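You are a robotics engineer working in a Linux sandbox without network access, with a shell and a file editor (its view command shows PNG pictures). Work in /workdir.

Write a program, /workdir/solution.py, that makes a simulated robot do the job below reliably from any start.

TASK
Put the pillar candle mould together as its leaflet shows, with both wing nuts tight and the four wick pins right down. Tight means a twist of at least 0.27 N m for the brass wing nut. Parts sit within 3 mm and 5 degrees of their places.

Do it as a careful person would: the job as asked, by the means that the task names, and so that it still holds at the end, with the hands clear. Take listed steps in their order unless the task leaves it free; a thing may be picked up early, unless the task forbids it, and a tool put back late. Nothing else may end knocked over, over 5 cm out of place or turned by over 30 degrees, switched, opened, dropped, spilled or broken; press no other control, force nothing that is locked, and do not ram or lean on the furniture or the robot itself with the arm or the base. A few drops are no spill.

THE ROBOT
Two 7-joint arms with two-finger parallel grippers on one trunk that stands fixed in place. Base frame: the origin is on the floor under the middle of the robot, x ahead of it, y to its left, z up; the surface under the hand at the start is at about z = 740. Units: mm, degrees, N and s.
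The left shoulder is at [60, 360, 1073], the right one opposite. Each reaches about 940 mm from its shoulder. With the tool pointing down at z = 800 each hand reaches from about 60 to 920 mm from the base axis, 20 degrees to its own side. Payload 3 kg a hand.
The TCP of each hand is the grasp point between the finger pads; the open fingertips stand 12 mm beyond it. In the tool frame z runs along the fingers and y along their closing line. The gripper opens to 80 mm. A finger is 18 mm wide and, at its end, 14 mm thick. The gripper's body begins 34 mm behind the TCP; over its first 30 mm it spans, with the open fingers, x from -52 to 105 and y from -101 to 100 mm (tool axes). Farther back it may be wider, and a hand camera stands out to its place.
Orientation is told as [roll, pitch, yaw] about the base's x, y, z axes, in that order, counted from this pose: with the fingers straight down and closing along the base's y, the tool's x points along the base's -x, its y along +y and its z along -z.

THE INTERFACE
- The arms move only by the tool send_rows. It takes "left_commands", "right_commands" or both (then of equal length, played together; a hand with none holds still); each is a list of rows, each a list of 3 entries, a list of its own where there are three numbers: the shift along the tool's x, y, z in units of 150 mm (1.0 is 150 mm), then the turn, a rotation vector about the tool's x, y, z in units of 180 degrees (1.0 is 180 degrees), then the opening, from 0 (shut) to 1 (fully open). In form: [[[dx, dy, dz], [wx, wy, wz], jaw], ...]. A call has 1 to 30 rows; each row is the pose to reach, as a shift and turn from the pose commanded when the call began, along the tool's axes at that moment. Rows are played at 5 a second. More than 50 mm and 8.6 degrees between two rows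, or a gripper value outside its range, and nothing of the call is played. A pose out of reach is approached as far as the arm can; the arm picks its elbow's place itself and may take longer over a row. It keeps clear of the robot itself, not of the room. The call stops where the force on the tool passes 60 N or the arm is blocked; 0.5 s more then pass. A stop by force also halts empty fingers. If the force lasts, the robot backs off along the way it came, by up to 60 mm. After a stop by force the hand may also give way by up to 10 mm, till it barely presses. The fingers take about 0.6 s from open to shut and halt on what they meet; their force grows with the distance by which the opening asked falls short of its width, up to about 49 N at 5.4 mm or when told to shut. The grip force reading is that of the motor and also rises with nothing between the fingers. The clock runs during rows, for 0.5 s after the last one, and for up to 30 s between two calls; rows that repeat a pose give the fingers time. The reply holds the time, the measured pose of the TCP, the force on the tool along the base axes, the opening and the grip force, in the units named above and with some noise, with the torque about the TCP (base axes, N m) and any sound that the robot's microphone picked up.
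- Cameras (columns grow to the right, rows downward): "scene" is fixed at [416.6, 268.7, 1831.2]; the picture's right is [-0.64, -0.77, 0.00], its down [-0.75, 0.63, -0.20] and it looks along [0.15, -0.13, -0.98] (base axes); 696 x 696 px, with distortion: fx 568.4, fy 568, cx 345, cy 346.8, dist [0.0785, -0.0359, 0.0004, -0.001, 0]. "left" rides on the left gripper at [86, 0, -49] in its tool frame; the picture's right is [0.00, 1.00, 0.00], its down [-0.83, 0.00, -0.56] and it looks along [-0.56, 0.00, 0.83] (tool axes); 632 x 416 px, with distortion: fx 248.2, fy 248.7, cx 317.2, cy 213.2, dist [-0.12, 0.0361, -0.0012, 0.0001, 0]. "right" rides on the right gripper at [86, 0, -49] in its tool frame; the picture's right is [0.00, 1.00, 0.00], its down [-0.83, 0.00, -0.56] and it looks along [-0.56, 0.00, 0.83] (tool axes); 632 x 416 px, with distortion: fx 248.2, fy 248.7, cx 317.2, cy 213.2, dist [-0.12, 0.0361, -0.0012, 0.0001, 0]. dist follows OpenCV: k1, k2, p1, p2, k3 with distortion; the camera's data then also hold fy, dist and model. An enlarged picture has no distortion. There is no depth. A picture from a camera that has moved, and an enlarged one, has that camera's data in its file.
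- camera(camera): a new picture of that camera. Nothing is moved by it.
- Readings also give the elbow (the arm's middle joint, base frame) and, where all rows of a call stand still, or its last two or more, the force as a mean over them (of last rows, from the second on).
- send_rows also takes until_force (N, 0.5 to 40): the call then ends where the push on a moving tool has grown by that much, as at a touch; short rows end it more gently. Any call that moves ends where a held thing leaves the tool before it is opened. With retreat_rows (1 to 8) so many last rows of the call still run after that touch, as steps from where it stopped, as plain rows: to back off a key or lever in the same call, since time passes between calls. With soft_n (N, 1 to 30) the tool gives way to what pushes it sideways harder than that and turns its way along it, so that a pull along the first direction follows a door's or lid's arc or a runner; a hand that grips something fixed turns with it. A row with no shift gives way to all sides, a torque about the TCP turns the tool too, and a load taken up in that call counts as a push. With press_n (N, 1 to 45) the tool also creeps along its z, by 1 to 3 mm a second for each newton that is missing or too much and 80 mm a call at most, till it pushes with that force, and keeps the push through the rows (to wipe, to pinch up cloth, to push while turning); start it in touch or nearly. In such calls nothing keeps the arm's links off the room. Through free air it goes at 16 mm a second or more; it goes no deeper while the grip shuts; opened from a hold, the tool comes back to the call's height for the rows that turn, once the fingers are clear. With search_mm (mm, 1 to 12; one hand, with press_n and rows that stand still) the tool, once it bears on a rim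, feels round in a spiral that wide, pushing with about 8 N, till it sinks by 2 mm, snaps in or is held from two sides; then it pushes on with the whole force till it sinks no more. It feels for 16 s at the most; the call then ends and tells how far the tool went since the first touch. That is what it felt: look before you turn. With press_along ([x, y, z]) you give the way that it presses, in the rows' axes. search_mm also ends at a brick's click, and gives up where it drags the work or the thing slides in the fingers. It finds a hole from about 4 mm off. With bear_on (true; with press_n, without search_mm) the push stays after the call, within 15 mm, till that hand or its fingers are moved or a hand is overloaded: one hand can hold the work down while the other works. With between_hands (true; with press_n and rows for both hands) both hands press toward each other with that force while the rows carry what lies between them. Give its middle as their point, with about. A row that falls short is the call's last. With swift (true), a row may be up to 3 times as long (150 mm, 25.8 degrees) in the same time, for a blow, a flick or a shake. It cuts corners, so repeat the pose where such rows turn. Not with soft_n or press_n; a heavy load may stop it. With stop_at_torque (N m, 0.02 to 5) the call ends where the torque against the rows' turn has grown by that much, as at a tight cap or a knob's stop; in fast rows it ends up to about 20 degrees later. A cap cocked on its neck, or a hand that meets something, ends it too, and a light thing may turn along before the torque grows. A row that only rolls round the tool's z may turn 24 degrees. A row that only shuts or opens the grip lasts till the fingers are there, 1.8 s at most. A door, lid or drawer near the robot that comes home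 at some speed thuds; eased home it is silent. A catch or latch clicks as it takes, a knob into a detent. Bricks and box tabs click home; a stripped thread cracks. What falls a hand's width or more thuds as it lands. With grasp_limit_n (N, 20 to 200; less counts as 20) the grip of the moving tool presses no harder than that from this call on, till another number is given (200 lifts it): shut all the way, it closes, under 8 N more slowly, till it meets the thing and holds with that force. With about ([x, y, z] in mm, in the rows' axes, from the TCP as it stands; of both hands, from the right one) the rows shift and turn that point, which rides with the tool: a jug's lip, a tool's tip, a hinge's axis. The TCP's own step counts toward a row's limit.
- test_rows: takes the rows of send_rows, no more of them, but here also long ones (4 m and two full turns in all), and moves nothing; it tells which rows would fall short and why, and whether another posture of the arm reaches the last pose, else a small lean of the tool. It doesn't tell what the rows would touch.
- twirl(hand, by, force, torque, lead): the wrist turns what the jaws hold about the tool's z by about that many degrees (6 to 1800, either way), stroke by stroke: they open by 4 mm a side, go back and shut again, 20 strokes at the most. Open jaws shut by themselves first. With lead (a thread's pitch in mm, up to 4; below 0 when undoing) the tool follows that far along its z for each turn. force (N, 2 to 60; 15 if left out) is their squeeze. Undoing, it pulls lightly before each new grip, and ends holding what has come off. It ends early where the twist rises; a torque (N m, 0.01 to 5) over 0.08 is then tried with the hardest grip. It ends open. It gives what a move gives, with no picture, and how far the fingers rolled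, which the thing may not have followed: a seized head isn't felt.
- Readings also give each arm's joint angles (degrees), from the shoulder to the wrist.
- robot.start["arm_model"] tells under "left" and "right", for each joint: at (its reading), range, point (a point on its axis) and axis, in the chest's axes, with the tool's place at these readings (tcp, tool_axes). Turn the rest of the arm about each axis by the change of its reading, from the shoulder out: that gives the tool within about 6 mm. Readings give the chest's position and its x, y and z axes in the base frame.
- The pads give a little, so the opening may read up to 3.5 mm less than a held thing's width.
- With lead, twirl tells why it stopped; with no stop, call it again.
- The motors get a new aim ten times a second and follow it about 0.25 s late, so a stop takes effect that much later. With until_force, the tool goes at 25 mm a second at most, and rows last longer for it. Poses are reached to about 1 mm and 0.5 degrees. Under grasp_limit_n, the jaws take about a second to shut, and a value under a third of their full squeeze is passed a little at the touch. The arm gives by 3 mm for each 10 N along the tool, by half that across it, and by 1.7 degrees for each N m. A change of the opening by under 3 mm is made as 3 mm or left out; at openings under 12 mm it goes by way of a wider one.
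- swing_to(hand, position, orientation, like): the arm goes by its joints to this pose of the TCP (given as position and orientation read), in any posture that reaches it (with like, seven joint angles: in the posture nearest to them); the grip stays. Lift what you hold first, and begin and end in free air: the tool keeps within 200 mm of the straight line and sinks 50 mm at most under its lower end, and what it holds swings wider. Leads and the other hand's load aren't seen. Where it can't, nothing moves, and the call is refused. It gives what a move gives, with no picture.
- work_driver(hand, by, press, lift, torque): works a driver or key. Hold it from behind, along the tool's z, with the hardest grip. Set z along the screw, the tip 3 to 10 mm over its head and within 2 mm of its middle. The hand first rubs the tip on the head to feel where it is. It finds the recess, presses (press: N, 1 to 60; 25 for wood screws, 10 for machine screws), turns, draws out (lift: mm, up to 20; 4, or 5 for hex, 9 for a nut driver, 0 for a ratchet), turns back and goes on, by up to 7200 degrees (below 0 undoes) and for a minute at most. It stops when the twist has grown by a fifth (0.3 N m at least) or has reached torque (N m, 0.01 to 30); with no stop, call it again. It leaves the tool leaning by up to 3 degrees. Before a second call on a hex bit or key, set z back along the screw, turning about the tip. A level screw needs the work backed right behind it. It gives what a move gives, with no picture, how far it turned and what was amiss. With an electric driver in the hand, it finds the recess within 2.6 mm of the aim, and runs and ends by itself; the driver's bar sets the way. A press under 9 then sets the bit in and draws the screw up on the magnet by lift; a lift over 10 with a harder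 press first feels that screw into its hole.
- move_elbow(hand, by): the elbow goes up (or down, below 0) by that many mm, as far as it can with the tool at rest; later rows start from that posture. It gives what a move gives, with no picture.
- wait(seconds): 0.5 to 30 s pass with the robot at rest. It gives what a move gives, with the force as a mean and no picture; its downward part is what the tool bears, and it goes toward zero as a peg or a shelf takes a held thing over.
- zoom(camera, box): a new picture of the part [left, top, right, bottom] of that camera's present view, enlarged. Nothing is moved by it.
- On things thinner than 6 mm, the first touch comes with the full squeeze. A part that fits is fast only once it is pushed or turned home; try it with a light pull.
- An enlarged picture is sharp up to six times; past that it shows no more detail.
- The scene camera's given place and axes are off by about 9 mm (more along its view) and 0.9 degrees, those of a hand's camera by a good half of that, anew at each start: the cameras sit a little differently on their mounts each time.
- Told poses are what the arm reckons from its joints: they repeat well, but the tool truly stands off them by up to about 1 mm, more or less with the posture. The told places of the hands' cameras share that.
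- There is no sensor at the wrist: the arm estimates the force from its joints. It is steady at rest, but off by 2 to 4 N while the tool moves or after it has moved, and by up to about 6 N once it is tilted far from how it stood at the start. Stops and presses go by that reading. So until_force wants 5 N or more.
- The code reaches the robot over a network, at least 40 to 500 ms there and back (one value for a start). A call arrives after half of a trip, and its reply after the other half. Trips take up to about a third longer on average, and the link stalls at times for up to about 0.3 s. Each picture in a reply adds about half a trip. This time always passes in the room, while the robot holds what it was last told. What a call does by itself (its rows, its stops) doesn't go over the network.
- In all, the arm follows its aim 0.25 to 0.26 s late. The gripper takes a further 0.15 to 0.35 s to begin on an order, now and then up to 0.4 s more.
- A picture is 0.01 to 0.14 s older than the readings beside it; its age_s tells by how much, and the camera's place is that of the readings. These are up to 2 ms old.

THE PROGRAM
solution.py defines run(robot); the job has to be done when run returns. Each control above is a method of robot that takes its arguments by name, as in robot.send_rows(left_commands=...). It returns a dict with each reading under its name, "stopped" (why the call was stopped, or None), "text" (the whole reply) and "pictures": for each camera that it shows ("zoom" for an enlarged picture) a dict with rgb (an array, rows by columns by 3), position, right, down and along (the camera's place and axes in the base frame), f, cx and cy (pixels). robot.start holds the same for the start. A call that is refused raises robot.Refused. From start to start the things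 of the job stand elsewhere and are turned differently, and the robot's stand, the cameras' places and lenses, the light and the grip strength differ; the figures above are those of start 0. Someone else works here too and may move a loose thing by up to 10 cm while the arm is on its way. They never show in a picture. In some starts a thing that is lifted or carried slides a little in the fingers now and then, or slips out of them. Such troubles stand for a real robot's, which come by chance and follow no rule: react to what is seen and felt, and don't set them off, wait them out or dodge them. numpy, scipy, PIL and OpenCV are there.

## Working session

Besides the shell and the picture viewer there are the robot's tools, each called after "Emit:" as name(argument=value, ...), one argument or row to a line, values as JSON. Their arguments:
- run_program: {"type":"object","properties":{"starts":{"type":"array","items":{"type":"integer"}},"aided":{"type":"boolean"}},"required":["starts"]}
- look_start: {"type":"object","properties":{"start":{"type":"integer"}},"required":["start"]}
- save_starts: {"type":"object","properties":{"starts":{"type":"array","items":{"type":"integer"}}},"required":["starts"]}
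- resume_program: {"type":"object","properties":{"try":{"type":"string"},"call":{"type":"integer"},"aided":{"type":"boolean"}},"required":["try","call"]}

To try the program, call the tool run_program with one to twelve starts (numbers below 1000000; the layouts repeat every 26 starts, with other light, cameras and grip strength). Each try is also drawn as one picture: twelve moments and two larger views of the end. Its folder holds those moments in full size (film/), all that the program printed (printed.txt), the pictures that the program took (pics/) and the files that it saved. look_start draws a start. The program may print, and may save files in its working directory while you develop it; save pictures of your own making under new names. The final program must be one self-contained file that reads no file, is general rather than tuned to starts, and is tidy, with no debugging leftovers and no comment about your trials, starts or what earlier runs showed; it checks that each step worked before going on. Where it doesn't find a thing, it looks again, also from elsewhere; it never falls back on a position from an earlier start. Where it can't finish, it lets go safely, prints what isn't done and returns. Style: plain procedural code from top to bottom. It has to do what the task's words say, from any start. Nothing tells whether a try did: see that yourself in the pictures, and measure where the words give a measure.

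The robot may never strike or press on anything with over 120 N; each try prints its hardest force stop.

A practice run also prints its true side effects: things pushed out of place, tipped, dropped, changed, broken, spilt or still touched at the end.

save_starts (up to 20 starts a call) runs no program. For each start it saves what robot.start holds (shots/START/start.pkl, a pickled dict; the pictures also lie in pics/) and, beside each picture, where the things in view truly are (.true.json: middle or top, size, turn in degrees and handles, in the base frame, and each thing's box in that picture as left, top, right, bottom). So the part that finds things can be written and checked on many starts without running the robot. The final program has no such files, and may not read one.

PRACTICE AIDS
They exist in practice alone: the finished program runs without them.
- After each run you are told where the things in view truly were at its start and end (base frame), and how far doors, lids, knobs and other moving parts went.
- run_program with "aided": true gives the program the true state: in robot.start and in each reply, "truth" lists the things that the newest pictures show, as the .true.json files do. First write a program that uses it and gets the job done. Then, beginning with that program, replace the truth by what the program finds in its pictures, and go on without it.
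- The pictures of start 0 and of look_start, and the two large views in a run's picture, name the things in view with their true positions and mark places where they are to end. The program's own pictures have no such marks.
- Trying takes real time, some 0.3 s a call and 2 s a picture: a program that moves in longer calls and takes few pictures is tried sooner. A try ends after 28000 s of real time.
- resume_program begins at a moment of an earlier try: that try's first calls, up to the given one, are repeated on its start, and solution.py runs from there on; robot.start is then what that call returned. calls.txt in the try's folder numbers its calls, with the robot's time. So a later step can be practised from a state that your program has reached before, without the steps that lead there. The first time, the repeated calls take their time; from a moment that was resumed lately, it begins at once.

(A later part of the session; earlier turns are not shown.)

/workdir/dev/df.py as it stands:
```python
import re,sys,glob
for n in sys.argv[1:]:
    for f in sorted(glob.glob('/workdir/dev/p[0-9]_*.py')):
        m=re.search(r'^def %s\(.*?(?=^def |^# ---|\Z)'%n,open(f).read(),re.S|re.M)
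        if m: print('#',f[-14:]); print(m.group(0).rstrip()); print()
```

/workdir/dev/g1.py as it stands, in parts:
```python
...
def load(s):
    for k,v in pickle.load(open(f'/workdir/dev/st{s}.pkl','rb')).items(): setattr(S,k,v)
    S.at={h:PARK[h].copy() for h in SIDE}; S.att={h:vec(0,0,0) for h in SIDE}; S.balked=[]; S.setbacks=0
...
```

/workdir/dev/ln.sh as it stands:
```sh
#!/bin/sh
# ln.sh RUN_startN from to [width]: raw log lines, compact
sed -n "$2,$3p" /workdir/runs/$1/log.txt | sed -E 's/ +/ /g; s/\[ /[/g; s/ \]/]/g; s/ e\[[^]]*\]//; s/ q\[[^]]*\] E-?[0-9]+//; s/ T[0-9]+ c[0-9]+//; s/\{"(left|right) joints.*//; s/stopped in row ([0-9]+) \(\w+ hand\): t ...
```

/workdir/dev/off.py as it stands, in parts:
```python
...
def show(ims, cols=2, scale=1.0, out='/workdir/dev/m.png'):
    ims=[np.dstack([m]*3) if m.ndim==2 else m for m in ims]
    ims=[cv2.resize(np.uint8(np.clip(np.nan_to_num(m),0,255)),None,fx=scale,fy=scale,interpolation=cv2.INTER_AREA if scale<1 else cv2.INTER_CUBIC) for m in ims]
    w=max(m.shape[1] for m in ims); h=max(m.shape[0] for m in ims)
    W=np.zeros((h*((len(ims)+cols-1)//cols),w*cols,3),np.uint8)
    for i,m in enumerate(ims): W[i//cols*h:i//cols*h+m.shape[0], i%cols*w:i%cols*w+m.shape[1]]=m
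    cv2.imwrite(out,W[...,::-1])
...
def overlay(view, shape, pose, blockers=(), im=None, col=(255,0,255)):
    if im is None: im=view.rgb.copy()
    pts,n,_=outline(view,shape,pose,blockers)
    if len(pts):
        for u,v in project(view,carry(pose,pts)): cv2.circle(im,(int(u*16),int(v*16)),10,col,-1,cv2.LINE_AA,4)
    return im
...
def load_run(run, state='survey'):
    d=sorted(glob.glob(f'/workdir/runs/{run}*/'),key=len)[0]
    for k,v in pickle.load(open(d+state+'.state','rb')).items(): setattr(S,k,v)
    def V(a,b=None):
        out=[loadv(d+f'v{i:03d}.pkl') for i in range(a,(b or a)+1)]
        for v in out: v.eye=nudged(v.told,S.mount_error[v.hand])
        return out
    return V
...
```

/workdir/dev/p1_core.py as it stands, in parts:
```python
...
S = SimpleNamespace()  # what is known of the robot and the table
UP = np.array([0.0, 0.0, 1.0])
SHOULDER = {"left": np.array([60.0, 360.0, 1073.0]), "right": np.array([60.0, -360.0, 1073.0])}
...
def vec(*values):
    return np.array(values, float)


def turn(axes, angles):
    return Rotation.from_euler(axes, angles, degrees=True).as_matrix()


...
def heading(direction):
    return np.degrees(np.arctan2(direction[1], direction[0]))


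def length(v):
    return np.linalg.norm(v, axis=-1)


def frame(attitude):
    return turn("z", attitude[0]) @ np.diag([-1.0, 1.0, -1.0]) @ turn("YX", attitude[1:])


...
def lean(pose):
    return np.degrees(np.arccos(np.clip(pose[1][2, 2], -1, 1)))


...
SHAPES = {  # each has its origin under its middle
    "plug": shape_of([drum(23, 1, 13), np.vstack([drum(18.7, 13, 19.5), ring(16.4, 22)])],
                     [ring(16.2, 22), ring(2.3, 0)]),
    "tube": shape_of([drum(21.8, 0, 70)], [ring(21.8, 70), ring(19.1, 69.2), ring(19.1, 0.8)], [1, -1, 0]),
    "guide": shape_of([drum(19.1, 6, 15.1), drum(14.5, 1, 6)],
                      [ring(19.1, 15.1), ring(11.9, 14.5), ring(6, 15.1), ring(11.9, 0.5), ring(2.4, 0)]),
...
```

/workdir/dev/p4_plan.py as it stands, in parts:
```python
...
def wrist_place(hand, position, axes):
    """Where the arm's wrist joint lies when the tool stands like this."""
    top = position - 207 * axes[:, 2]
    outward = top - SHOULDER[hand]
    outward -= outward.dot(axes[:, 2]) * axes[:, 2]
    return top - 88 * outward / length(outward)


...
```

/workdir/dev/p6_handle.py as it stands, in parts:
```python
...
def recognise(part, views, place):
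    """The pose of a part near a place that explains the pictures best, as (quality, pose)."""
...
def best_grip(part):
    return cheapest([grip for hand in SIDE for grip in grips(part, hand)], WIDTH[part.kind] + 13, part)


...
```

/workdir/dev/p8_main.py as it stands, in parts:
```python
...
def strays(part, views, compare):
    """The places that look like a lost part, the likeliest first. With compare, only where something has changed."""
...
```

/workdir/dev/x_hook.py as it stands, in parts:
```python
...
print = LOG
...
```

View /workdir/runs/057_start88/film.png

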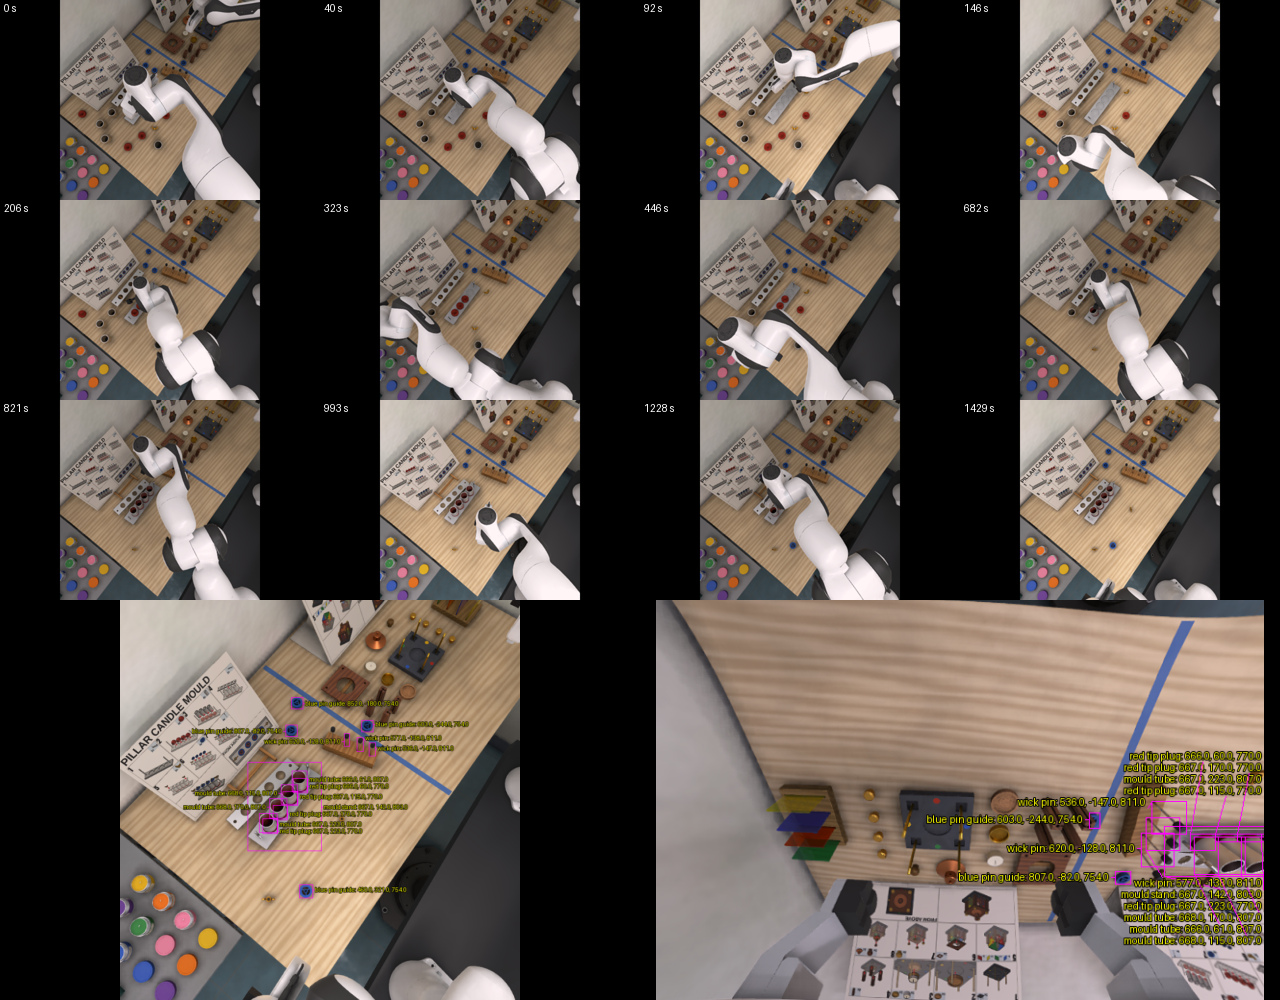

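```bash
cd /workdir/dev; cat fm.py; cat off.py; n=$(grep -n "=== plate" ../runs/057_start88/log.txt | head -1 | cut -d: -f1); ./ln.sh 057_start88 $((n+7)) $((n+16)) 130; python3 fm.py 0.8 2 057_start88:89 057_start88:90; ls ../runs/057_start88/film
```

```text
# fm.py scale cols run:view ... : overlays from several runs
exec(open('/workdir/dev/off.py').read())
import sys
ims=[]
for a in sys.argv[3:]:
    if ':' in a: r,a=a.split(':'); d=f'/workdir/runs/{r}/'
    v=loadv(d+f'v{int(a):03d}.pkl'); im=v.rgb.copy()
    for f in sorted(glob.glob(d+f'f{int(a):03d}_*')):
        name,guess,spread,reach,bl,axes,pose,q,*sh=pickle.load(open(f,'rb'))
        overlay(v,sh[0],pose,bl,im,(255,0,255) if q>0.6 else (255,255,0))
    cv2.putText(im,f'{r[-2:]}:{a}',(5,25),0,0.8,(255,255,255),2); ims.append(im)
show(ims,int(sys.argv[2]),float(sys.argv[1]))
import pickle, glob, json, numpy as np, cv2
from types import SimpleNamespace
np.set_printoptions(suppress=True, linewidth=200, precision=2)
for f in sorted(glob.glob('/workdir/dev/p[0-9]_*.py')): exec(open(f).read())
def loadv(f):
    v = SimpleNamespace(**pickle.load(open(f,'rb')))
    v.soft = cv2.GaussianBlur(np.float32(v.rgb), (0, 0), 0.8)
    return v
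def show(ims, cols=2, scale=1.0, out='/workdir/dev/m.png'):
    ims=[np.dstack([m]*3) if m.ndim==2 else m for m in ims]
    ims=[cv2.resize(np.uint8(np.clip(np.nan_to_num(m),0,255)),None,fx=scale,fy=scale,interpolation=cv2.INTER_AREA if scale<1 else cv2.INTER_CUBIC) for m in ims]
    w=max(m.shape[1] for m in ims); h=max(m.shape[0] for m in ims)
    W=np.zeros((h*((len(ims)+cols-1)//cols),w*cols,3),np.uint8)
    for i,m in enumerate(ims): W[i//cols*h:i//cols*h+m.shape[0], i%cols*w:i%cols*w+m.shape[1]]=m
    cv2.imwrite(out,W[...,::-1])
def truth(s):
    T={}
    for t in json.load(open(f'/workdir/shots/{s%26}/pics/000_scene.true.json'))['things']:
        T.setdefault(t['name'].split()[-1],[]).append(t)
    return T

def overlay(view, shape, pose, blockers=(), im=None, col=(255,0,255)):
    if im is None: im=view.rgb.copy()
    pts,n,_=outline(view,shape,pose,blockers)
    if len(pts):
        for u,v in project(view,carry(pose,pts)): cv2.circle(im,(int(u*16),int(v*16)),10,col,-1,cv2.LINE_AA,4)
    return im
def setup(s):
    S.table=740.; S.wood={}; S.mount_error={'left':np.zeros(6)}
    V=[loadv(f'/workdir/runs/008_start{s}/{n}.pkl') for n in ['o0','o1','o2','o3','o4','c0','c1','c2']]
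    learn_wood(V[0]); sc,st=find_bar(V[:5],'stand'); M=[]; Q=[]
    for v in V:
        p,q,m=fit([v],SHAPES['stand'],st,(10,10,10,.7,.7,3),25,rods(st)); Q.append(round(q,2))
        if q>0.5: M+=m
    st=solve_mount('left',M,st,vec(30,30,30,5)); S.table=st[0][2]; S.stand=st
    for v in V: v.eye=nudged(v.told,S.mount_error['left'])
    return V,sc,Q
def oldview(f):
    pic,r=pickle.load(open(f,'rb')); told=camera_pose(pic); m=np.load('/workdir/dev/cal0.npy')[:6]
    o=r['left_orientation']; tool=(np.array(r['left_position']), turn('xyz',o)@frame((0,0,0)))
    v=SimpleNamespace(hand='left',lens=pic,rgb=pic['rgb'],told=told,eye=nudged(told,m),tool=tool)
    v.soft=cv2.GaussianBlur(np.float32(v.rgb),(0,0),0.8); v.hidden=cover(v,[carry(tool,p) for p in fingers(r['left_opening'])],4)
    return v
def tri(views,pix):
    return least_squares(lambda P: np.concatenate([project(v,P)[0]-p for v,p in zip(views,pix)]), [600,0,760.])
def shapefit(views, make, g0, poses, spread, iters=3, blockers=(), steps=(0.5,0.15)):
    g=np.array(g0,float)
    for it in range(iters):
        poses=[fit(views,make(g),p,spread,0,blockers)[0] for p in poses]
        blur=[cv2.GaussianBlur(v.soft,(0,0),1.8 if it<1 else 0.6) for v in views]
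        def cost(g):
            c=0
            for p in poses:
                for v,b in zip(views,blur):
                    pts,n,sh=outline(v,make(g),p,blockers)
                    if len(pts)>5: c+=np.sqrt(contrast(b,project(v,carry(p,pts)),n,sh)).mean()
            return c
        best=cost(g)
        for st in steps:
            for i in range(len(g)):
                for sg in (1,-1):
                    while True:
                        h=g.copy(); h[i]+=sg*st; c=cost(h)
                        if c<=best: break
                        g,best=h,c
    return g,poses
def load_run(run, state='survey'):
    d=sorted(glob.glob(f'/workdir/runs/{run}*/'),key=len)[0]
    for k,v in pickle.load(open(d+state+'.state','rb')).items(): setattr(S,k,v)
    def V(a,b=None):
        out=[loadv(d+f'v{i:03d}.pkl') for i in range(a,(b or a)+1)]
        for v in out: v.eye=nudged(v.told,S.mount_error[v.hand])
        return out
    return V
RUNS={s:f'037_start{s}' for s in (3,5,6,7,8,9,12,14,15,26)}; RUNS.update({s:f'036_start{s}' for s in (1,2,4,10)})
def survey_of(s):
    if s in RUNS: return load_run(RUNS[s],'plug' if RUNS[s][:3]=='036' else 'end')(0,4)
    load_run('037_start3','end'); S.parts=[]; S.table=truth(s)['plug'][0]['foot_top_z'][0]
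    V=[loadv(f'/workdir/runs/037_start{s}/v{i:03d}.pkl') for i in range(17)]
    learn_wood(V[0]); S.bench,S.bench_width=find_bench(V[:5]); S.stand=find_bar(V[:5],'stand',16)[1]
    S.stand=solve_mount('left',stand_edges(V,(10,10,10,.7,.7,3),25),S.stand,vec(30,30,0.01,5))
    for v in V: v.eye=nudged(v.told,S.mount_error['left'])
    S.bench,S.bench_width=find_bench(V[:5])
    return V[:5]
 l 3r p[804.4 112.6 773.6] a[-0.6 0.1 0.] F[-0.9 1.6 4.] Tz0.2 o27.4 g63.1 t731.1 {'grasp_limit_n': 200} 
insert plate@[804.36 112.48 759.99] 0.0 -0.16
 l 6r p[804.2 113. 896.5] a[-0.6 0.1 0.] F[1.2 2.3 -1.9] Tz0.02 o27.4 g63.0 t733.2 
 l 5r p[666.7 141.9 895.7] a[-0.2 -0.2 -0.2] F[-1.4 2.2 1.1] Tz-0.01 o0.0 g36.0 t734.8 !5 held thing left the tool; the commanded 
Setback: the arm stopped on its way: !5 held thing left the tool; the commanded pose is now the measured one
clear_hand left
 l 3r p[666.9 141.8 895.7] a[-0.2 0. -0.3] F[-1.6 2. 0.9] Tz-0.08 o8.1 g0.0 t737.8 
 l 3r p[666.6 141.8 917.4] a[-0.2 0. -0.3] F[-0.5 0.9 -0.1] Tz-0.09 o8.1 g0.1 t739.2 
clear_hand right
 r 3r p[378.5 -519. 1099.1] a[-0.1 -0.2 0.] F[-2.5 1. -0.6] Tz-0.06 o80.1 g0.0 t741.8 
00_0s.png
01_40s.png
02_92s.png
03_146s.png
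04_206s.png
05_323s.png
06_446s.png
07_682s.png
08_821s.png
09_993s.png
10_1228s.png
11_1429s.png
```

View /workdir/dev/m.png

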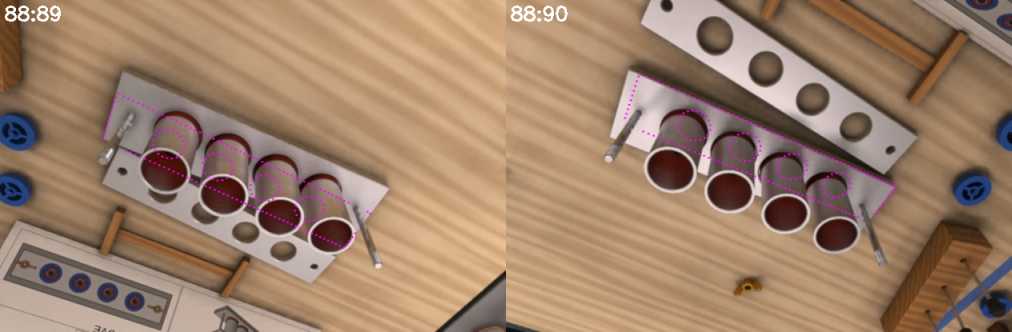

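```bash
cd /workdir/dev; cat p3_find.py | head -70; python3 df.py silhouettes rods support fit; sed -n 1,60p p1_core.py
```

```text
def average(image, inner, outer, sector=None):
    """The mean of a map over a ring round each cell, or over one eighth of that ring."""
    reach = int(outer / CELL) + 1
    x, y = np.mgrid[-reach:reach + 1, -reach:reach + 1] * CELL
    kernel = (np.hypot(x, y) >= inner) & (np.hypot(x, y) < outer)
    if sector is not None:
        kernel &= abs(wrap(heading((x, y)) - 45 * sector)) < 30
    return cv2.filter2D(np.float32(image), -1, np.float32(kernel / kernel.sum()))


def likeness(view, kind):
    """A map of how much each place looks like a part of this kind as it is laid out, and where it can tell."""
    tone, seen = from_above(view, SEEN_AT[kind])
    red, blue, bright = hues(view, tone)
    cue = colour_match(kind, red, blue, bright)
    if kind == "plug":
        score = average(cue, 0, 20) - average(cue, 31, 37)
    elif kind == "guide":
        score = np.sort([average(cue, 11, 18, k) for k in range(8)], axis=0)[1] - average(cue, 25, 31)
    elif kind == "tube":
        cue = bright + 0.7 * (blue - red)
        rims = [average(cue, 19, 22.5, k) - average(cue, 11, 16, k) for k in range(8)]
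        score = ramp(np.min(rims, axis=0), 0.1, 0.8) * ramp(-average(bright, 0, 14), 0.3, 0.7)
        score *= ramp(-average(red, 0, 14), -0.3, -0.15)
    elif kind == "nut":
        score = 2.2 * (average(cue, 0, 17) - 1.5 * average(cue, 26, 34))
    else:
        score = average(cue, 0, 6) - average(cue, 13, 18)
    return score.clip(0, 1), average(seen, 0, 14 if kind == "pin" else 26) > 0.99


def likeness_map(views, kind):
    scores, seen = np.swapaxes([likeness(view, kind) for view in views], 0, 1)
    return (scores * seen).sum(0) / np.maximum(seen.sum(0), 1.5) * on_bench(110)


def spot(views, kind):
    """The places that look like a part of this kind in these pictures, as (score, xy), best first."""
    score, found = likeness_map(views, kind), []
    while score.max() > 0.15 and len(found) < 12:
        best = np.unravel_index(score.argmax(), score.shape)
        apart = length(GRID - GRID[best])
        weights = (score - 0.7 * score[best]).clip(0) * (apart < 14)
        found.append((float(score[best]), np.tensordot(weights, GRID, 2) / weights.sum()))
        score[apart < 30] = 0
    return found


def find_holder(views):
    """The best place for the pin holder, an orange block under a row of knobs, as (score, pose)."""
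    knobs = cv2.dilate(likeness_map(views, "pin"), np.ones((9, 9)))
    orange, seen = mosaic(views, HOLDER_TOP, lambda red, blue, bright: ramp(red - blue, 0.08, 0.22) * ramp(bright, -0.9, -0.7))

    def patterns(u, v):
        body, holes = (abs(u) < 85) & (abs(v) < 22), np.hypot(abs(u[..., None] - HOLES).min(2), v) < 5
        return [(body, 1.0), ((abs(u) < 105) & (abs(v) < 42) & ~body, -1.0)], [(holes, 0.7)]
    score, xy, yaw = best_match([orange, knobs], patterns, range(-180, 0, 2), on_bench())
    return score, upright([*xy, S.table], yaw)


def pins_in_holder(views):
    """For each hole of the holder, how well a pin's knob is seen over it and where, as (score, xy)."""
    knobs = spot(views, "pin")
    holes = [carry(S.holder, (x, 0, 0))[:2] for x in HOLES]
    return [next((knob for knob in knobs if length(knob[1] - hole) < 14), (0.0, hole)) for hole in holes]
# v/p5_survey.py
def silhouettes(but=None):
    """The solids of the parts, as they may hide something in a picture."""
    return [carry(part.pose, solid) for part in S.parts if part is not but for solid in solids_of(part.kind)]

# v/p2_vision.py
def rods(stand):
    return [carry(stand, drum(4, STAND_TOP, ROD_TOP - 9, x)) for x in RODS]

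# v/p2_vision.py
def support(views, shape, pose, blockers, reach):
    """How well the pictures' edges bear out a shape within reach of a pose."""
    votes = 0
    for view in views:
        edge, normals, shades = outline(view, shape, pose, blockers)
        if len(edge) >= 10:
            edge = carry(pose, edge)
            votes += best_shift(view, project(view, edge), normals, shades, reach * scale_at(view, edge))[1]
    return votes

# v/p2_vision.py
def fit(views, shape, guess, spread, reach=0.0, blockers=(), axes=np.eye(3)):
    """Fits a shape's pose to the edges in some pictures.

    spread says how far the guess may be off along and about the axes, reach how far to search first.
    Returns the pose, the share of the outline that lies on edges, and the matched edges.
    """
    def posed(change):
        change = change * spread
        return guess[0] + axes @ change[:3], Rotation.from_rotvec(axes @ change[3:], degrees=True).as_matrix() @ guess[1]

    change, spread = np.zeros(6), np.array(spread, float)
    for window in [0] * bool(reach) + [9, 6, 4, 2.5, 2.5]:
        matches, total = [], 0
        for view in views:
            points, normals, shades = outline(view, shape, posed(change), blockers)
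            if len(points) < 10:
                continue
            pixels, total = project(view, carry(posed(change), points)), total + len(points)
            if window:
                edges, found = nearest_edges(view, pixels, normals, shades, window)
            else:
                shift, _ = best_shift(view, pixels, normals, shades, reach * scale_at(view, carry(guess, points)))
                edges, found = pixels + shift, slice(None)
            matches.append((view, points[found], normals[found], edges[found]))
        if total < 10:
            return guess, 0.0, []

        def errors(trial):
            misfits = np.concatenate([misfit(match, posed(trial)) for match in matches])
            return np.r_[soften(misfits, max(window / 4, 0.7) if window else 20) * np.sqrt(100 / total), trial]
        change = least_squares(errors, change, method="lm", x_scale="jac", max_nfev=120).x
    pose = posed(change)
    return pose, sum((abs(misfit(match, pose)) < 1.5).sum() for match in matches) / total, matches

"""Puts the pillar candle mould together: plugs, tubes, top plate, wing nuts, pin guides, wick pins.

Lengths are in mm and angles in degrees. A pose is a pair (position, rotation matrix) in the base
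frame. The tool's attitude is (yaw, tilt, roll): a positive tilt lifts the hand's camera.
"""
from types import SimpleNamespace

import cv2
import numpy as np
from scipy.optimize import least_squares
from scipy.spatial.transform import Rotation

S = SimpleNamespace()  # what is known of the robot and the table

UP = np.array([0.0, 0.0, 1.0])
SHOULDER = {"left": np.array([60.0, 360.0, 1073.0]), "right": np.array([60.0, -360.0, 1073.0])}
FULL_STRETCH = 716.0  # from shoulder to wrist
SIDE = {"left": 1, "right": -1}
OTHER = {"left": "right", "right": "left"}
PARK = {"left": np.array([380.0, 520.0, 1100.0]), "right": np.array([380.0, -520.0, 1100.0])}

SEATS = (-81.0, -27.0, 27.0, 81.0)  # along the stand, from its middle
RODS = (-128.0, 128.0)
OWN_ROD = {"left": RODS[0], "right": RODS[1]}
HOLES = (-63.0, -21.0, 21.0, 63.0)  # along the pin holder
STAND_TOP, ROD_TOP, PLATE_ON_REST = 16.0, 113.0, 20.0  # above the table
TUBE_HEIGHT, PLATE_WIDTH, PLATE_THICK = 70.0, 52.0, 8.0
PIN_LENGTH, PIN_IN_HOLDER, HOLDER_TOP = 116.0, 5.0, 40.0
THREAD_PITCH = 1.25
NUT_OPENING, WING_PLAY = 26.0, 48.0  # fingers set squarely beside the wings of a nut turn so far before they touch
NUT_CAGE = 20.0  # at this opening a nut cannot slip out sideways
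TIGHT, TIGHT_ENOUGH = 0.6, 0.42  # N m: the aim, and the least twist that a nut has to bear at rest
TIP = 12.0  # from the TCP to the finger tips
GRIP_HEIGHT = {"plug": 18.5, "tube": 58.0, "plate": 13.0, "nut": 15.0, "guide": 19.5, "pin": 114.0}  # TCP over foot
WIDTH = {"plug": 46.0, "tube": 43.0, "plate": 28.0, "nut": 39.0, "guide": 37.5, "pin": 13.0}  # where they are gripped
FALLS_UPRIGHT = {"plug": 48, "tube": 12, "plate": 15, "nut": 36, "guide": 48, "pin": 0}  # let go with less lean than this, a part stands up
LOOKS_NEARER = {"plug": 1.1, "plate": 1.7}  # to the camera, by so much, when held
ASKEW = 22.0  # the closing fingers straighten a round part that leans less than this
KEYED = ("plate", "nut")  # these are gripped along their own x
PLACES = {"plug": SEATS, "tube": SEATS, "plate": (0.0,), "nut": RODS, "guide": SEATS, "pin": SEATS}  # the leaflet's order
HOME = {"plug": 12.0, "tube": 25.0, "plate": 95.0, "nut": 103.0, "guide": 97.4, "pin": 13.0}  # foot over table, in place
ENTRY = {"plug": 4.0, "tube": 9.0, "plate": 18.0, "nut": 10.0, "guide": 6.0, "pin": 99.4}  # how far each part goes in
LATER = {"nut": 8.5, "pin": 22.0}  # these are let go so far short, then screwed or pressed home
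HIGHEST = {"plug": 1.0, "tube": 5.0}  # a part that stops higher over its place, or else 3 mm, stands on a rim
HOST = {"tube": "plug", "nut": "plate", "guide": "plate", "pin": "guide"}
PATCH = {"plug": 21.0, "tube": 24.0, "plate": 10.0, "nut": 11.0, "guide": 17.0, "pin": 7.0}  # radius of its colour
SEEN_AT = {"plug": 10.0, "tube": TUBE_HEIGHT, "nut": 9.0, "guide": 13.0, "pin": 113.0}  # heights of their tell-tales


class Trouble(Exception):
    """A step went wrong; the message says how."""


# ---------------------------------------------------------------- geometry

def vec(*values):
    return np.array(values, float)


def turn(axes, angles):
```

```bash
cd /workdir/dev; cat > t50.py <<'E'
exec(open('/workdir/dev/off.py').read())
import time
V=load_run('057_start88','end'); S.setbacks=0
pl=[p for p in S.parts if p.kind=='plate'][0]
views=V(89,90); t=time.time()
q,pose=recognise(pl,views,vec(666.98,141.85,777.19)); print(q,pose[0]-S.table*UP,lean(pose),heading(pose[1][:,0]),time.time()-t)
print('strays',strays(pl,V(84,88),True))
q2,pose2=recognise(pl,views,vec(745,141.85,752)); print(q2,pose2[0]-S.table*UP,lean(pose2),heading(pose2[1][:,0]))
pl.pose=pose2; g=best_grip(pl); print(g)
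show([overlay(v,SHAPES['plate'],pose2,(),overlay(v,SHAPES['plate'],pose),(0,255,0)) for v in views],2,0.8)
E
python3 t50.py; python3 df.py find_bar
```

```text
0.5743243243243243 [688.1  142.52  42.52] 10.681713862959407 -89.69438810262206 23.345025062561035
strays [array([749. , 149. , 763.7]), array([733. , 493. , 846.7])]
0.9905362776025236 [751.93 147.86   1.5 ] 1.1230622125129508 -97.27824595968156
namespace(hand='left', position=array([751.68, 147.89, 762.2 ]), attitude=array([-187.28,    0.  ,    0.  ]), cost=np.float64(8.542431735986883), gap=np.float32(5.887783))
# v/p2_vision.py
def find_bar(views, kind, top):
    """The best place for the stand, the plate or the leaflet's foot with its top that high, as (score, pose)."""
    half, thick = {"stand": ((148, 37), STAND_TOP), "plate": ((142, 26), PLATE_THICK), "leaflet": ((210, 6), top)}[kind]
    grey, seen = mosaic(views, top, lambda *hue: colour_match(kind, *hue))

    def patterns(u, v):
        u, beyond, v = abs(u), (v > 0) & (kind == "leaflet"), abs(v)
        body = (u < half[0]) & (v < half[1])
        holes = (np.hypot(abs(u[..., None] - SEATS).min(2), v) < 13) & (kind == "plate")
        ends, sides = (u < half[0] + 16) & (v < half[1]) & ~body, (u < half[0]) & (v < half[1] + 14) & ~body
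        return [[(body & ~holes, 1.0), (ends, -0.3), (sides & ~beyond, -0.7), (holes, -0.5)]]
    yaws, allowed = range(-180, 0, 2), on_bench()
    if kind == "leaflet":  # it faces the robot from behind the stand
        yaws = heading(S.bench[1][:, 0]) + np.arange(-100, -79, 2)
        allowed = on_bench(-280, -280) & (GRID[..., 0] > S.stand[0][0] + 60)
    score, xy, yaw = best_match([np.where(seen, grey, 0.4)], patterns, yaws, allowed)
    return score, upright([*xy, S.table + top - thick], yaw)
```

```bash
cd /workdir/dev; grep -B1 "EXAMINE plate" ../runs/0[45]*/log.txt | grep -v "^--" | sed -E 's/..\/runs\///; s/\/log.txt[:-]//; s/([0-9]\.[0-9]{2})[0-9]+/\1/g; s/ +/ /g' | cut -c1-110; for r in 057_start84:116 057_start55:274; do ./ln.sh ${r%:*} $((${r#*:}-14)) $((${r#*:}+4)) 150; echo; done
```

```text
040_start12 recognise plate v[95, 96] at [765.68 311.63 751.66]
040_start12EXAMINE plate 0.37 [778.82 309.95 757.34] 0.92
040_start12 recognise plate v[102, 103] at [785. 309. 757.4]
040_start12EXAMINE plate 0.98 [786.82 310.69 757.56] 0.62
042_start14 recognise plate v[26, 27] at [763.86 178.62 739.26]
042_start14EXAMINE plate 0.36 [774.8 178.53 745.59] 0.72
042_start14 recognise plate v[33, 34] at [789. 177. 744.6]
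042_start14EXAMINE plate 0.98 [786.66 176.84 744.99] 0.14
042_start14 recognise plate v[36, 37] at [661.8 190.6 750.38]
042_start14EXAMINE plate 0.45 [662.1 193.94 746.46] 11.98
042_start14 recognise plate v[43, 44] at [733. 185. 744.6]
042_start14EXAMINE plate 0.98 [729.49 185.02 747.56] 4.26
048_start12 recognise plate v[108, 109] at [643.58 311.85 845.21]
048_start12EXAMINE plate 0.40 [642.36 308.4 833.58] 5.27
048_start12 recognise plate v[115, 116] at [725. 313. 761.4]
048_start12EXAMINE plate 0.98 [722.91 313.19 757.4 ] 4.08
049_start0 recognise plate v[85, 86] at [700.12 399.8 750. ]
049_start0EXAMINE plate 0.99 [702.74 400.53 744. ] 0.25
049_start2 recognise plate v[78, 79] at [640.05 178.52 829.5 ]
049_start2EXAMINE plate 0.92 [645.75 179.02 837.34] 6.50
054_start27 recognise plate v[129, 130] at [649.1 65.17 839.36]
054_start27EXAMINE plate 0.99 [648.89 65.04 838.78] 0.10
054_start63 recognise plate v[167, 168] at [689.24 190.63 833.7 ]
054_start63EXAMINE plate 0.96 [689.38 190.25 832.95] 0.06
057_start88 recognise plate v[89, 90] at [666.98 141.85 777.19]
057_start88EXAMINE plate 0.69 [681.93 136.37 769.04] 3.75
 l 7r p[615.1 159.7 763.4] a[-64.8 0.2 -0.3] F[-0.6 0.3 1.6] Tz-0.08 o35.1 g33.7 t154.8 {'uf': 8} !7 changed by as much as w 
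REST plug 0.25 [-0.6 0.3 1.6]
 l 3r p[615.2 159.7 763.4] a[-64.8 0.2 -0.3] F[-0.6 -0.1 1.1] Tz-0.07 o57.1 g0.1 t156.4 
 l 4r p[615.1 160. 823.] a[-64.8 0.2 -0.3] F[-1.5 0.3 1.7] Tz0.15 o57.1 g0.0 t157.8 
 fit plug v30 q0.88 n130 d[0.57 -0.41 0.19] r[0.35 0.12 -0.12]
=== plug 27.0 t157.8 T159
pick plug@[373.51 265.98 732.1] namespace(hand='left', position=array([3
 l 2r p[614.8 160.1 833.1] a[-64.8 0.2 -0.3] F[-1.2 -0.1 1.5] Tz0.02 o60.1 g0.0 t159.3 
 l 7r p[373.1 265.9 832.6] a[-101.8 9.9 0.] F[0.1 0.3 1.4] Tz0.02 o60.1 g0.0 t161.3 
 l 2r p[373.9 265.6 820.8] a[-101.7 9.9 0.] F[-1.4 -1.3 2.1] Tz0.16 o60.1 g0.1 t162.2 
 fit plug v31 q0.87 n159 d[-0.71 -0.16 0.09] r[0.06 0.02 0.64]
pick plug@[372.8 265.82 732.19] namespace(hand='left', position=array([3
 l 5r p[373.1 265.8 820.9] a[-121.8 -9.9 0.2] F[-1.1 1. 2.7] Tz-0.02 o60.1 g0.1 t164.2 
 fit plug v32 q0.93 n131 d[-0.14 0.5 0.16] r[0.04 -0. -0.42]
 l 2r p[379.8 265.7 813.6] a[-122.2 -9.4 -1.7] F[-2.4 1.2 7.8] Tz0.0 o60.1 g0.3 t165.3 !2 passed its limit at 78 
Setback: the arm stopped on its way: !2 passed its limit at 78 N (the readings are from after the stop); the commanded pose is now the measured one
clear_hand left
 l pause {'stops so far': '1, the hardest at 78 N'}
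 l 3r p[379.9 265.7 813.9] a[-122.1 -9.4 -1.7] F[-1.8 0. 2.3] Tz-0.08 o68.0 g0.1 t168.6 

 l 2r p[684.3 151.2 883.1] a[-103.5 -0. 0.1] F[0.7 1. -1.8] Tz-0.06 o27.6 g0.0 t336.4 
 l 3r p[684.3 151.2 883.2] a[-103.4 0. 0.1] F[0.7 0.9 -1.9] Tz-0.06 o27.6 g0.0 t337.6 
 l 2r p[682.6 150.9 849.9] a[-103.5 -0. 0.1] F[0. 0. -0.5] Tz-0.01 o27.6 g0.1 t338.6 
 l 10r p[683.6 150.7 838.2] a[-103.5 -0. 0.1] F[1. 1.4 -0.3] Tz-0.03 o27.6 g0.0 t340.9 {'uf': 10} !9 changed by as much as w 
PRESS -0.29 [1. 1.4 -0.3] None
 l 2r p[682.6 151.2 841.1] a[-103.5 -0. 0.1] F[0.8 1.2 -0.7] Tz-0.1 o27.6 g0.0 t341.9 
 l 2r p[683. 151.5 883.7] a[-103.4 0. 0.1] F[1.1 0.6 -1.2] Tz-0.08 o62.6 g0.0 t342.9 
 fit tube v49 q0.95 n175 d[1.15 0.18 0.09] r[-0.29 0.01 -0.06]
pick nut@[507.67 162.37 739.36] namespace(hand='left', position=array([4
 l 15r p[496.9 162.6 883.3] a[5.8 -20.4 0.] F[1.5 0. -1.8] Tz-0.07 o51.8 g0.0 t346.8 
 l 3r p[495.6 161.9 816.2] a[5.7 -19.7 0.1] F[1.4 0.3 -0.6] Tz-0.02 o51.8 g0.0 t347.9 
 fit nut v50 q0.64 n57 d[-1.09 -0.42 -0.05] r[2.98 0.72 1.39]
 l 2r p[494.7 160.5 771.5] a[7.6 -20. 0.1] F[1.1 0.5 -0.4] Tz0.02 o51.8 g0.0 t349.1 
 l 5r p[495.1 161.1 746.9] a[7.6 -20. 0.1] F[0.1 -0.1 -2.1] Tz-0.06 o51.8 g0.1 t350.9 {'uf': 10} 
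 l 3r p[495.3 160.7 750.8] a[7.6 -19.9 -0.2] F[1.4 -1.3 2.] Tz-0.12 o26.6 g0.1 t352.7 {'grasp_limit_n': 20} !1 passed its limit at 60 
 l 3r p[495.2 160.9 749.4] a[7.7 -20.1 -0.1] F[0.2 -0.1 -1.2] Tz0.01 o51.8 g0.2 t354.2 
Setback: the grip on the nut failed
clear_hand left
 l pause {'stops so far': '1, the hardest at 60 N'}
```

```bash
cd /workdir/dev; sed -n 108,117p ../runs/057_start84/log.txt | cut -c1-330; sed -n 1,3p ../runs/057_start84/calls.txt; grep -n " 16[45]\.[0-9]" ../runs/057_start84/calls.txt | cut -c1-300; ./ln.sh 057_start84 120 175 130 | grep -A8 "^pick"; python3 fm.py 0.7 2 057_start84:31 057_start84:32
```

```text
pick plug@[373.51 265.98 732.1 ] namespace(hand='left', position=array([3
    l 2r e[-0.3   0.28 -0.14] p[614.8 160.1 833.1] a[-64.8   0.2  -0.3] F[-1.2 -0.1  1.5] Tz0.02 o60.1 g0.0 q[  0  29  20 118 -18  35 -32] E52 t159.3 T161 c21   {"left joints allow a turn about the tool's z of": [200.0, -200.0]}
    l 7r e[-0.41 -0.08 -0.64] p[373.1 265.9 832.6] a[-101.8    9.9    0. ] F[0.1 0.3 1.4] Tz0.02 o60.1 g0.0 q[ -7  -2  23 166 -29  18 -58] E-5 t161.3 T161 c21   {"left joints allow a turn about the tool's z of": [150.0, -180.0]}
    l 2r e[ 0.39 -0.38  0.2 ] p[373.9 265.6 820.8] a[-101.7    9.9    0. ] F[-1.4 -1.3  2.1] Tz0.16 o60.1 g0.1 q[ -9   0  23 165 -36  17 -52] E6 t162.2 T162 c21   {"left joints allow a turn about the tool's z of": [150.0, -170.0]}
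  fit plug v31 q0.87 n159 d[-0.71 -0.16  0.09] r[0.06 0.02 0.64]
pick plug@[372.8  265.82 732.19] namespace(hand='left', position=array([3
    l 5r e[0.29 0.   0.21] p[373.1 265.8 820.9] a[-121.8   -9.9    0.2] F[-1.1  1.   2.7] Tz-0.02 o60.1 g0.1 q[  -9    0   27  165   29   18 -132] E-0 t164.2 T163 c22   {"left joints allow a turn about the tool's z of": [70.0, -250.0]}
  fit plug v32 q0.93 n131 d[-0.14  0.5   0.16] r[ 0.04 -0.   -0.42]
    l 2r e[ 7.14 -0.58 37.74] p[379.8 265.7 813.6] a[-122.2   -9.4   -1.7] F[-2.4  1.2  7.8] Tz0.0 o60.1 g0.3 q[  -9    3   27  164   32   15 -135] E7 t165.3 T165 c22  stopped in row 2 (left hand): the force on the tool passed its limit at 78  {"left joints allow a turn about the tool's z of": [140.0, -250.0], 'stops so far': '1
Setback: the arm stopped on its way: stopped in row 2 (left hand): the force on the tool passed its limit at 78 N (the readings are from after the stop); the commanded pose is now the measured one
1 2.0 s send_rows
2 3.2 s send_rows
3 3.2 s camera
105:105 164.2 s send_rows
106:106 164.2 s zoom
107:107 165.3 s send_rows
pick plug@[872.69 442.45 732.1] namespace(hand='left', position=array([8
 l 3r p[443. 238.7 897.6] a[-2.6 -0.1 -0.1] F[-2.3 0.9 1.5] Tz-0.08 o59.0 g0.1 t229.8 
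 l 12r p[858.3 440.3 896.5] a[60.7 -19.6 0.1] F[-2. 0.2 0.6] Tz-0.07 o59.0 g0.1 t232.9 
 l 2r p[873. 441.7 896.5] a[60.5 -20. -0.3] F[-1.4 0.7 0.6] Tz-0.02 o59.0 g0.1 t233.9 
 l 3r p[872.7 441.6 820.1] a[60.5 -20. -0.3] F[-2.3 -0.2 1.1] Tz-0.08 o59.0 g0.1 t235.1 
 fit plug v44 q0.89 n119 d[0.33 0.61 0.28] r[0.01 0.05 1.92]
 l 2r p[873.6 443.3 775.7] a[60.8 -19.8 0.2] F[-0.1 0.9 1.8] Tz-0.01 o59.0 g0.1 t236.5 
 l 5r p[873.2 443.1 751.3] a[60.8 -19.8 0.2] F[-0.9 0.3 1.6] Tz-0.04 o59.0 g0.0 t238.3 {'uf': 10} 
 l 3r p[873.2 443. 751.4] a[60.8 -19.8 0.2] F[-1. 0.3 2.] Tz-0.06 o35.7 g35.8 t239.9 {'grasp_limit_n': 200} 
```

View /workdir/dev/m.png

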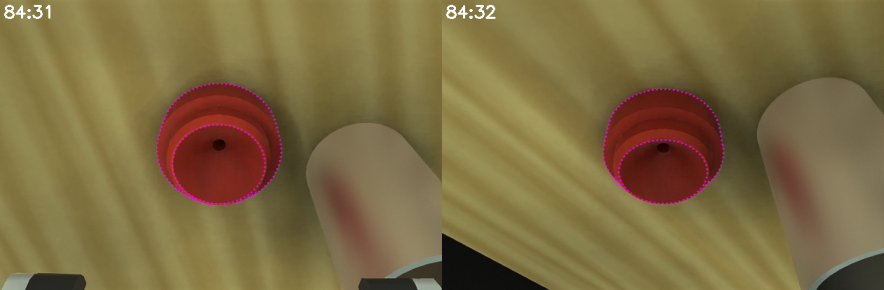

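```bash
cd /workdir/dev; cat > t51.py <<'E'
exec(open('/workdir/dev/off.py').read())
import re
rows=[]
for f in sorted(glob.glob('/workdir/runs/0[45]*/log.txt')):
    for l in open(f):
        m=re.match(r'    ([lr]) \d+r e\[([^]]*)\] p\[([^]]*)\] a\[([^]]*)\].* q\[([^]]*)\] E',l)
        if m:
            e,p,a,q=[np.array(m[k].split(),float) for k in (2,3,4,5)]
            rows.append((f.split('/')[3],{'l':'left','r':'right'}[m[1]],e,p,a,q,'passed its' in l or 'leant' in l or 'fell short' in l or 'blocked' in l))
def bend(hand,p,a):
    axes=frame(a); arm=wrist_place(hand,p,axes)-SHOULDER[hand]; span=length(arm)
    forearm = 12 + np.degrees(np.arccos(min((47600 + span ** 2) / (786 * span),1)) - np.arcsin(arm[2] / span))
    outward, sideways = np.degrees(np.arcsin(axes[:, 2] @ turn("z", heading(arm))[:, :2]))
    return span,forearm,outward,sideways
print(len(rows))
for r in rows:
    if r[6] and (r[5][5]<30 or r[5][3]>150): print(r[0],r[1],r[3],r[4],r[5],np.array(bend(r[1],r[3],r[4])).round())
import collections
H=collections.Counter((int(r[5][3]//3*3),int(r[5][5]//5*5)) for r in rows if r[5][3]>=156)
print(sorted(H.items()))
print(collections.Counter(int(r[5][5]//5*5) for r in rows if r[5][5]<25))
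for r in sorted(rows,key=lambda r:-r[5][3])[:14]: print(r[0],r[1],r[2],r[3],r[4],r[5],np.array(bend(r[1],r[3],r[4])).round())
st=pickle.load(open('/workdir/shots/0/start.pkl','rb')); print([ (j['range']) for j in st['arm_model']['left']['joints']] if 'joints' in st['arm_model']['left'] else st['arm_model']['left'].keys())
E
python3 t51.py
```

```text
69430
042_start11 right [870.  -28.5 778.6] [207.   31.8   0.1] [   9.   83.   27.   41.  -36.   28. -173.] [711.  34.  32.   3.]
049_start3 left [828.9 467.3 765.9] [ 51.  -30.5   1.2] [ 18.  64. -30.  81.   6.  19.  53.] [637.  51.  21.  21.]
049_start3 left [828.9 467.2 765.7] [ 51.1 -30.4   1.3] [ 18.  64. -30.  81.   6.  19.  53.] [637.  51.  21.  21.]
049_start3 left [825.6 467.4 887.3] [ 50.4 -29.8   0.1] [ 21.  50. -33.  88.   4.  27.  49.] [618.  43.  20.  21.]
049_start5 left [729.7 508.9 781. ] [-142.3   30.9   -0.8] [  15.   49.  -24.  109.   25.   -2. -165.] [534.  66.  28.  13.]
049_start5 left [730.3 508.6 780.6] [-142.5   30.7   -0.7] [  15.   49.  -24.  109.   25.   -1. -165.] [535.  66.  27.  13.]
049_start5 left [730.3 509.8 915.8] [-142.5   30.6   -0.6] [  26.   34.  -38.  115.   20.   10. -163.] [514.  53.  27.  13.]
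049_start5 left [724.8 511.4 771.9] [ 37.8 -30.4   0.1] [ 30.  59. -37. 103.  70.   8. -17.] [534.  67.  27.  13.]
049_start5 left [727.  510.7 772.1] [ 37.9 -30.4   0.3] [ 30.  59. -37. 103.  70.   8. -16.] [536.  67.  27.  13.]
049_start5 left [725.5 510.9 822. ] [ 37.9 -30.2   0.2] [ 34.  54. -43. 107.  65.  12. -12.] [522.  63.  27.  13.]
057_start55 left [495.3 160.7 750.8] [  7.6 -19.9  -0.2] [ 57.  34. -30. 145. -19. -12.  60.] [368.  87.  16.  12.]
057_start84 left [379.8 265.7 813.6] [-122.2   -9.4   -1.7] [  -9.    3.   27.  164.   32.   15. -135.] [256.  80.  -2.  -9.]
[((156, -15), 1), ((156, -5), 12), ((156, 0), 28), ((156, 5), 33), ((156, 10), 47), ((156, 15), 47), ((156, 20), 41), ((156, 25), 33), ((156, 30), 14), ((156, 35), 27), ((156, 40), 5), ((156, 45), 8), ((156, 50), 9), ((156, 55), 7), ((156, 70), 1), ((159, -10), 1), ((159, -5), 1), ((159, 0), 14), ((159, 5), 12), ((159, 10), 29), ((159, 15), 45), ((159, 20), 28), ((159, 25), 22), ((159, 30), 21), ((159, 35), 25), ((159, 40), 4), ((159, 45), 5), ((159, 50), 6), ((159, 55), 2), ((159, 60), 1), ((159, 75), 1), ((162, -5), 1), ((162, 0), 14), ((162, 5), 15), ((162, 10), 13), ((162, 15), 25), ((162, 20), 35), ((162, 25), 32), ((162, 30), 15), ((162, 35), 11), ((162, 40), 6), ((162, 45), 5), ((162, 50), 2), ((162, 60), 1), ((162, 65), 1), ((165, 5), 1), ((165, 10), 8), ((165, 15), 24), ((165, 20), 11), ((165, 30), 5), ((165, 35), 1), ((165, 40), 2), ((165, 65), 1), ((168, 15), 7), ((168, 40), 1), ((171, 35), 1)]
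Counter({20: 2191, 15: 1586, 10: 961, 5: 564, 0: 370, -5: 203, -10: 126, -15: 76, -20: 40, -25: 9, -30: 1})
054_start28 left [ 0.1  -0.27 -0.2 ] [340.  258.2 930.5] [-56.6   0.    0.1] [ 13. -31.   8. 172.   7.  39. -41.] [220.  51.  -0.  -0.]
041_start15 left [ 0.34  0.3  -0.14] [332.4 493.8 939.1] [-71.6  -0.1   0.1] [  0. -35. -32. 170. -26.  44. -78.] [228.  49.  -0.  -0.]
040_start2 left [0.13 0.68 0.69] [366.4 232.8 843.7] [-167.5   -0.     0.2] [  -1.   -5.   25.  168.    7.   16. -150.] [245.  73.  -0.   0.]
041_start2 left [-0.41 -0.23  0.09] [366.  231.9 843.1] [-167.5    0.3   -0.1] [  -1.   -5.   26.  168.    8.   16. -150.] [244.  74.   0.   0.]
042_start2 left [-0.31  0.23  0.59] [366.  232.5 843.5] [-167.8   -0.1   -0.3] [  -1.   -5.   26.  168.    9.   16. -151.] [244.  73.   0.  -0.]
048_start2 left [0.04 0.56 0.34] [366.4 232.7 838. ] [-167.7   -0.1   -0.3] [  -4.   -4.   29.  168.    8.   15. -151.] [245.  75.   0.  -0.]
049_start2 left [0.15 0.27 0.74] [366.6 232.2 838.5] [-167.6    0.1   -0.1] [  -4.   -4.   29.  168.    7.   15. -150.] [245.  75.   0.  -0.]
055_start54 left [-0.25 -0.45  0.59] [366.4 231.7 838.3] [-167.4    0.1    0. ] [  -8.   -4.   33.  168.    8.   15. -150.] [245.  75.   0.   0.]
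057_start80 left [-0.17 -0.96  0.16] [365.9 231.2 837.6] [-167.5    0.1    0.1] [  -5.   -3.   29.  168.    6.   15. -149.] [245.  75.   0.   0.]
040_start2 left [ 0.63  0.18 -0.3 ] [366.9 232.3 818.7] [-168.     0.1   -0.1] [  -4.    1.   25.  167.   -3.   10. -143.] [248.  79.   0.  -0.]
041_start15 left [-0.13  0.1  -0.38] [413.8 443.3 860.9] [-13.4 -10.    0.2] [ -7.  -5.  -2. 167.  24.   9. -46.] [246.  73.   9.  -5.]
041_start2 left [ 0.59 -0.43  0.4 ] [367.  231.7 819.4] [-167.7   -0.1   -0.2] [  -4.    1.   26.  167.   -1.   11. -144.] [249.  79.   0.  -0.]
042_start2 left [-0.11  0.03  0.6 ] [366.2 232.3 819.7] [-167.4    0.3   -0.1] [  -4.    1.   26.  167.   -3.   10. -142.] [247.  79.   0.   0.]
048_start2 left [-0.26  0.06  0.4 ] [366.1 232.2 819.3] [-167.7   -0.2   -0.2] [  -7.    1.   28.  167.   -1.   11. -144.] [248.  79.  -0.  -0.]
dict_keys(['at', 'range', 'point', 'axis', 'slides', 'tcp', 'tool_axes'])
```

```bash
cd /workdir/dev; ./ln.sh 057_start84 118 175 130 | grep -v "^ [lr] "; for s in 78 84 92 88; do echo == $s; grep -B3 -A60 "Setback.*held thing" ../runs/057_start$s/log.txt | grep -E "^(insert|set_down|EXAMINE|Setback)" | sed -E 's/([0-9]\.[0-9]{2})[0-9]+/\1/g; s/ +/ /g; s/Setback.*/!/' | cut -c1-70 | tr '\n' ';'; done
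```

```text
clear_hand left
clear_hand right
look_at_mould 
 fit stand v33 q0.97 n376 d[-0.15 0.2 -0.02] r[0. -0. -0.05]
 fit stand v33 q0.97 n376 d[-0. -0.02 -0.02] r[0. -0. -0.]
audit_loose_parts 
search tube@[477.9 309.64 732.1]
examine tube@[477.9 309.64 732.1] [477.9 309.64 755.1]
 recognise tube v[40, 41] at [477.9 309.64 755.1]
EXAMINE tube 0.79 [439.08 238.95 767.31] 3.20
 recognise tube v[42, 43] at [439.08 238.95 767.31]
EXAMINE tube 0.98 [437.37 237.89 767.38] 0.19
audit_mould [namespace(hand='left', lens={'position'
 fit plug v33 q0.76 n92 d[0.78 -0.65 -0.03] r[0.43 0.32 -0.03]
 fit plug v33 q0.84 n84 d[-0.41 0.2 0.04] r[0.5 0.1 -0.11]
=== plug 27.0 t225.0 T218
pick plug@[872.69 442.45 732.1] namespace(hand='left', position=array([8
 fit plug v44 q0.89 n119 d[0.33 0.61 0.28] r[0.01 0.05 1.92]
insert plug@[873.02 443.06 732.38] 27.0 68.39
 fit plug v45 q0.90 n61 d[1.27 -0.18 -0.6] r[0.53 -0.21 -0.34]
 fit stand v45 q0.94 n184 d[0.14 -0.79 0.] r[-0. 0. 0.]
ARM [0.14 -0.79 0.] 0.93
REST plug 0.51 [0.3 -0.1 -1.6]
== 78
insert tube@[508.86 322.71 740.13] -81.0 -94.10;!;EXAMINE tube 0.29 [675.35 209.17 786.42] 48.88;EXAMINE tube 0.77 [521.43 324.08 761.96] 90.62;insert tube@[720.45 479.04 740.09] 81.0 -96.10;!;EXAMINE tube 0.81 [707.18 303.48 771.45] 73.38;!;== 84
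insert tube@[529.9 407.6 732.18] 27.0 -69.68;!;EXAMINE tube 0.47 [629.45 228.4 827.16] 62.86;EXAMINE tube 0.97 [461.93 363.8 754.09] 89.48;== 92
insert tube@[436.3 382.41 732.19] 27.0 -68.93;!;EXAMINE tube 0.94 [429.34 378.07 767.51] 0.17;insert tube@[429.49 378.08 732.3 ] 27.0 57.16;!;EXAMINE tube 0.88 [408.6 374.39 754.6 ] 89.94;set_down tube@[374.04 376.11 754.5 ];insert tube@[720.92 459.32 732.27] 81.0 -85.43;!;EXAMINE tube 0.96 [697.01 448.8 767.84] 0.23;insert tube@[696.94 448.59 732.26] 81.0 -91.43;== 88
insert plug@[501.96 139.12 747.66] 81.0 72.75;!;EXAMINE plug 0.92 [547.96 114.6 761.96] 1.27;insert plug@[547.86 114.29 747.69] 81.0 78.78;insert plate@[804.36 112.48 759.99] 0.0 -0.16;!;EXAMINE plate 0.69 [681.93 136.37 769.04] 3.75;set_down guide@[735.02 -87.05 747.53];!;
```

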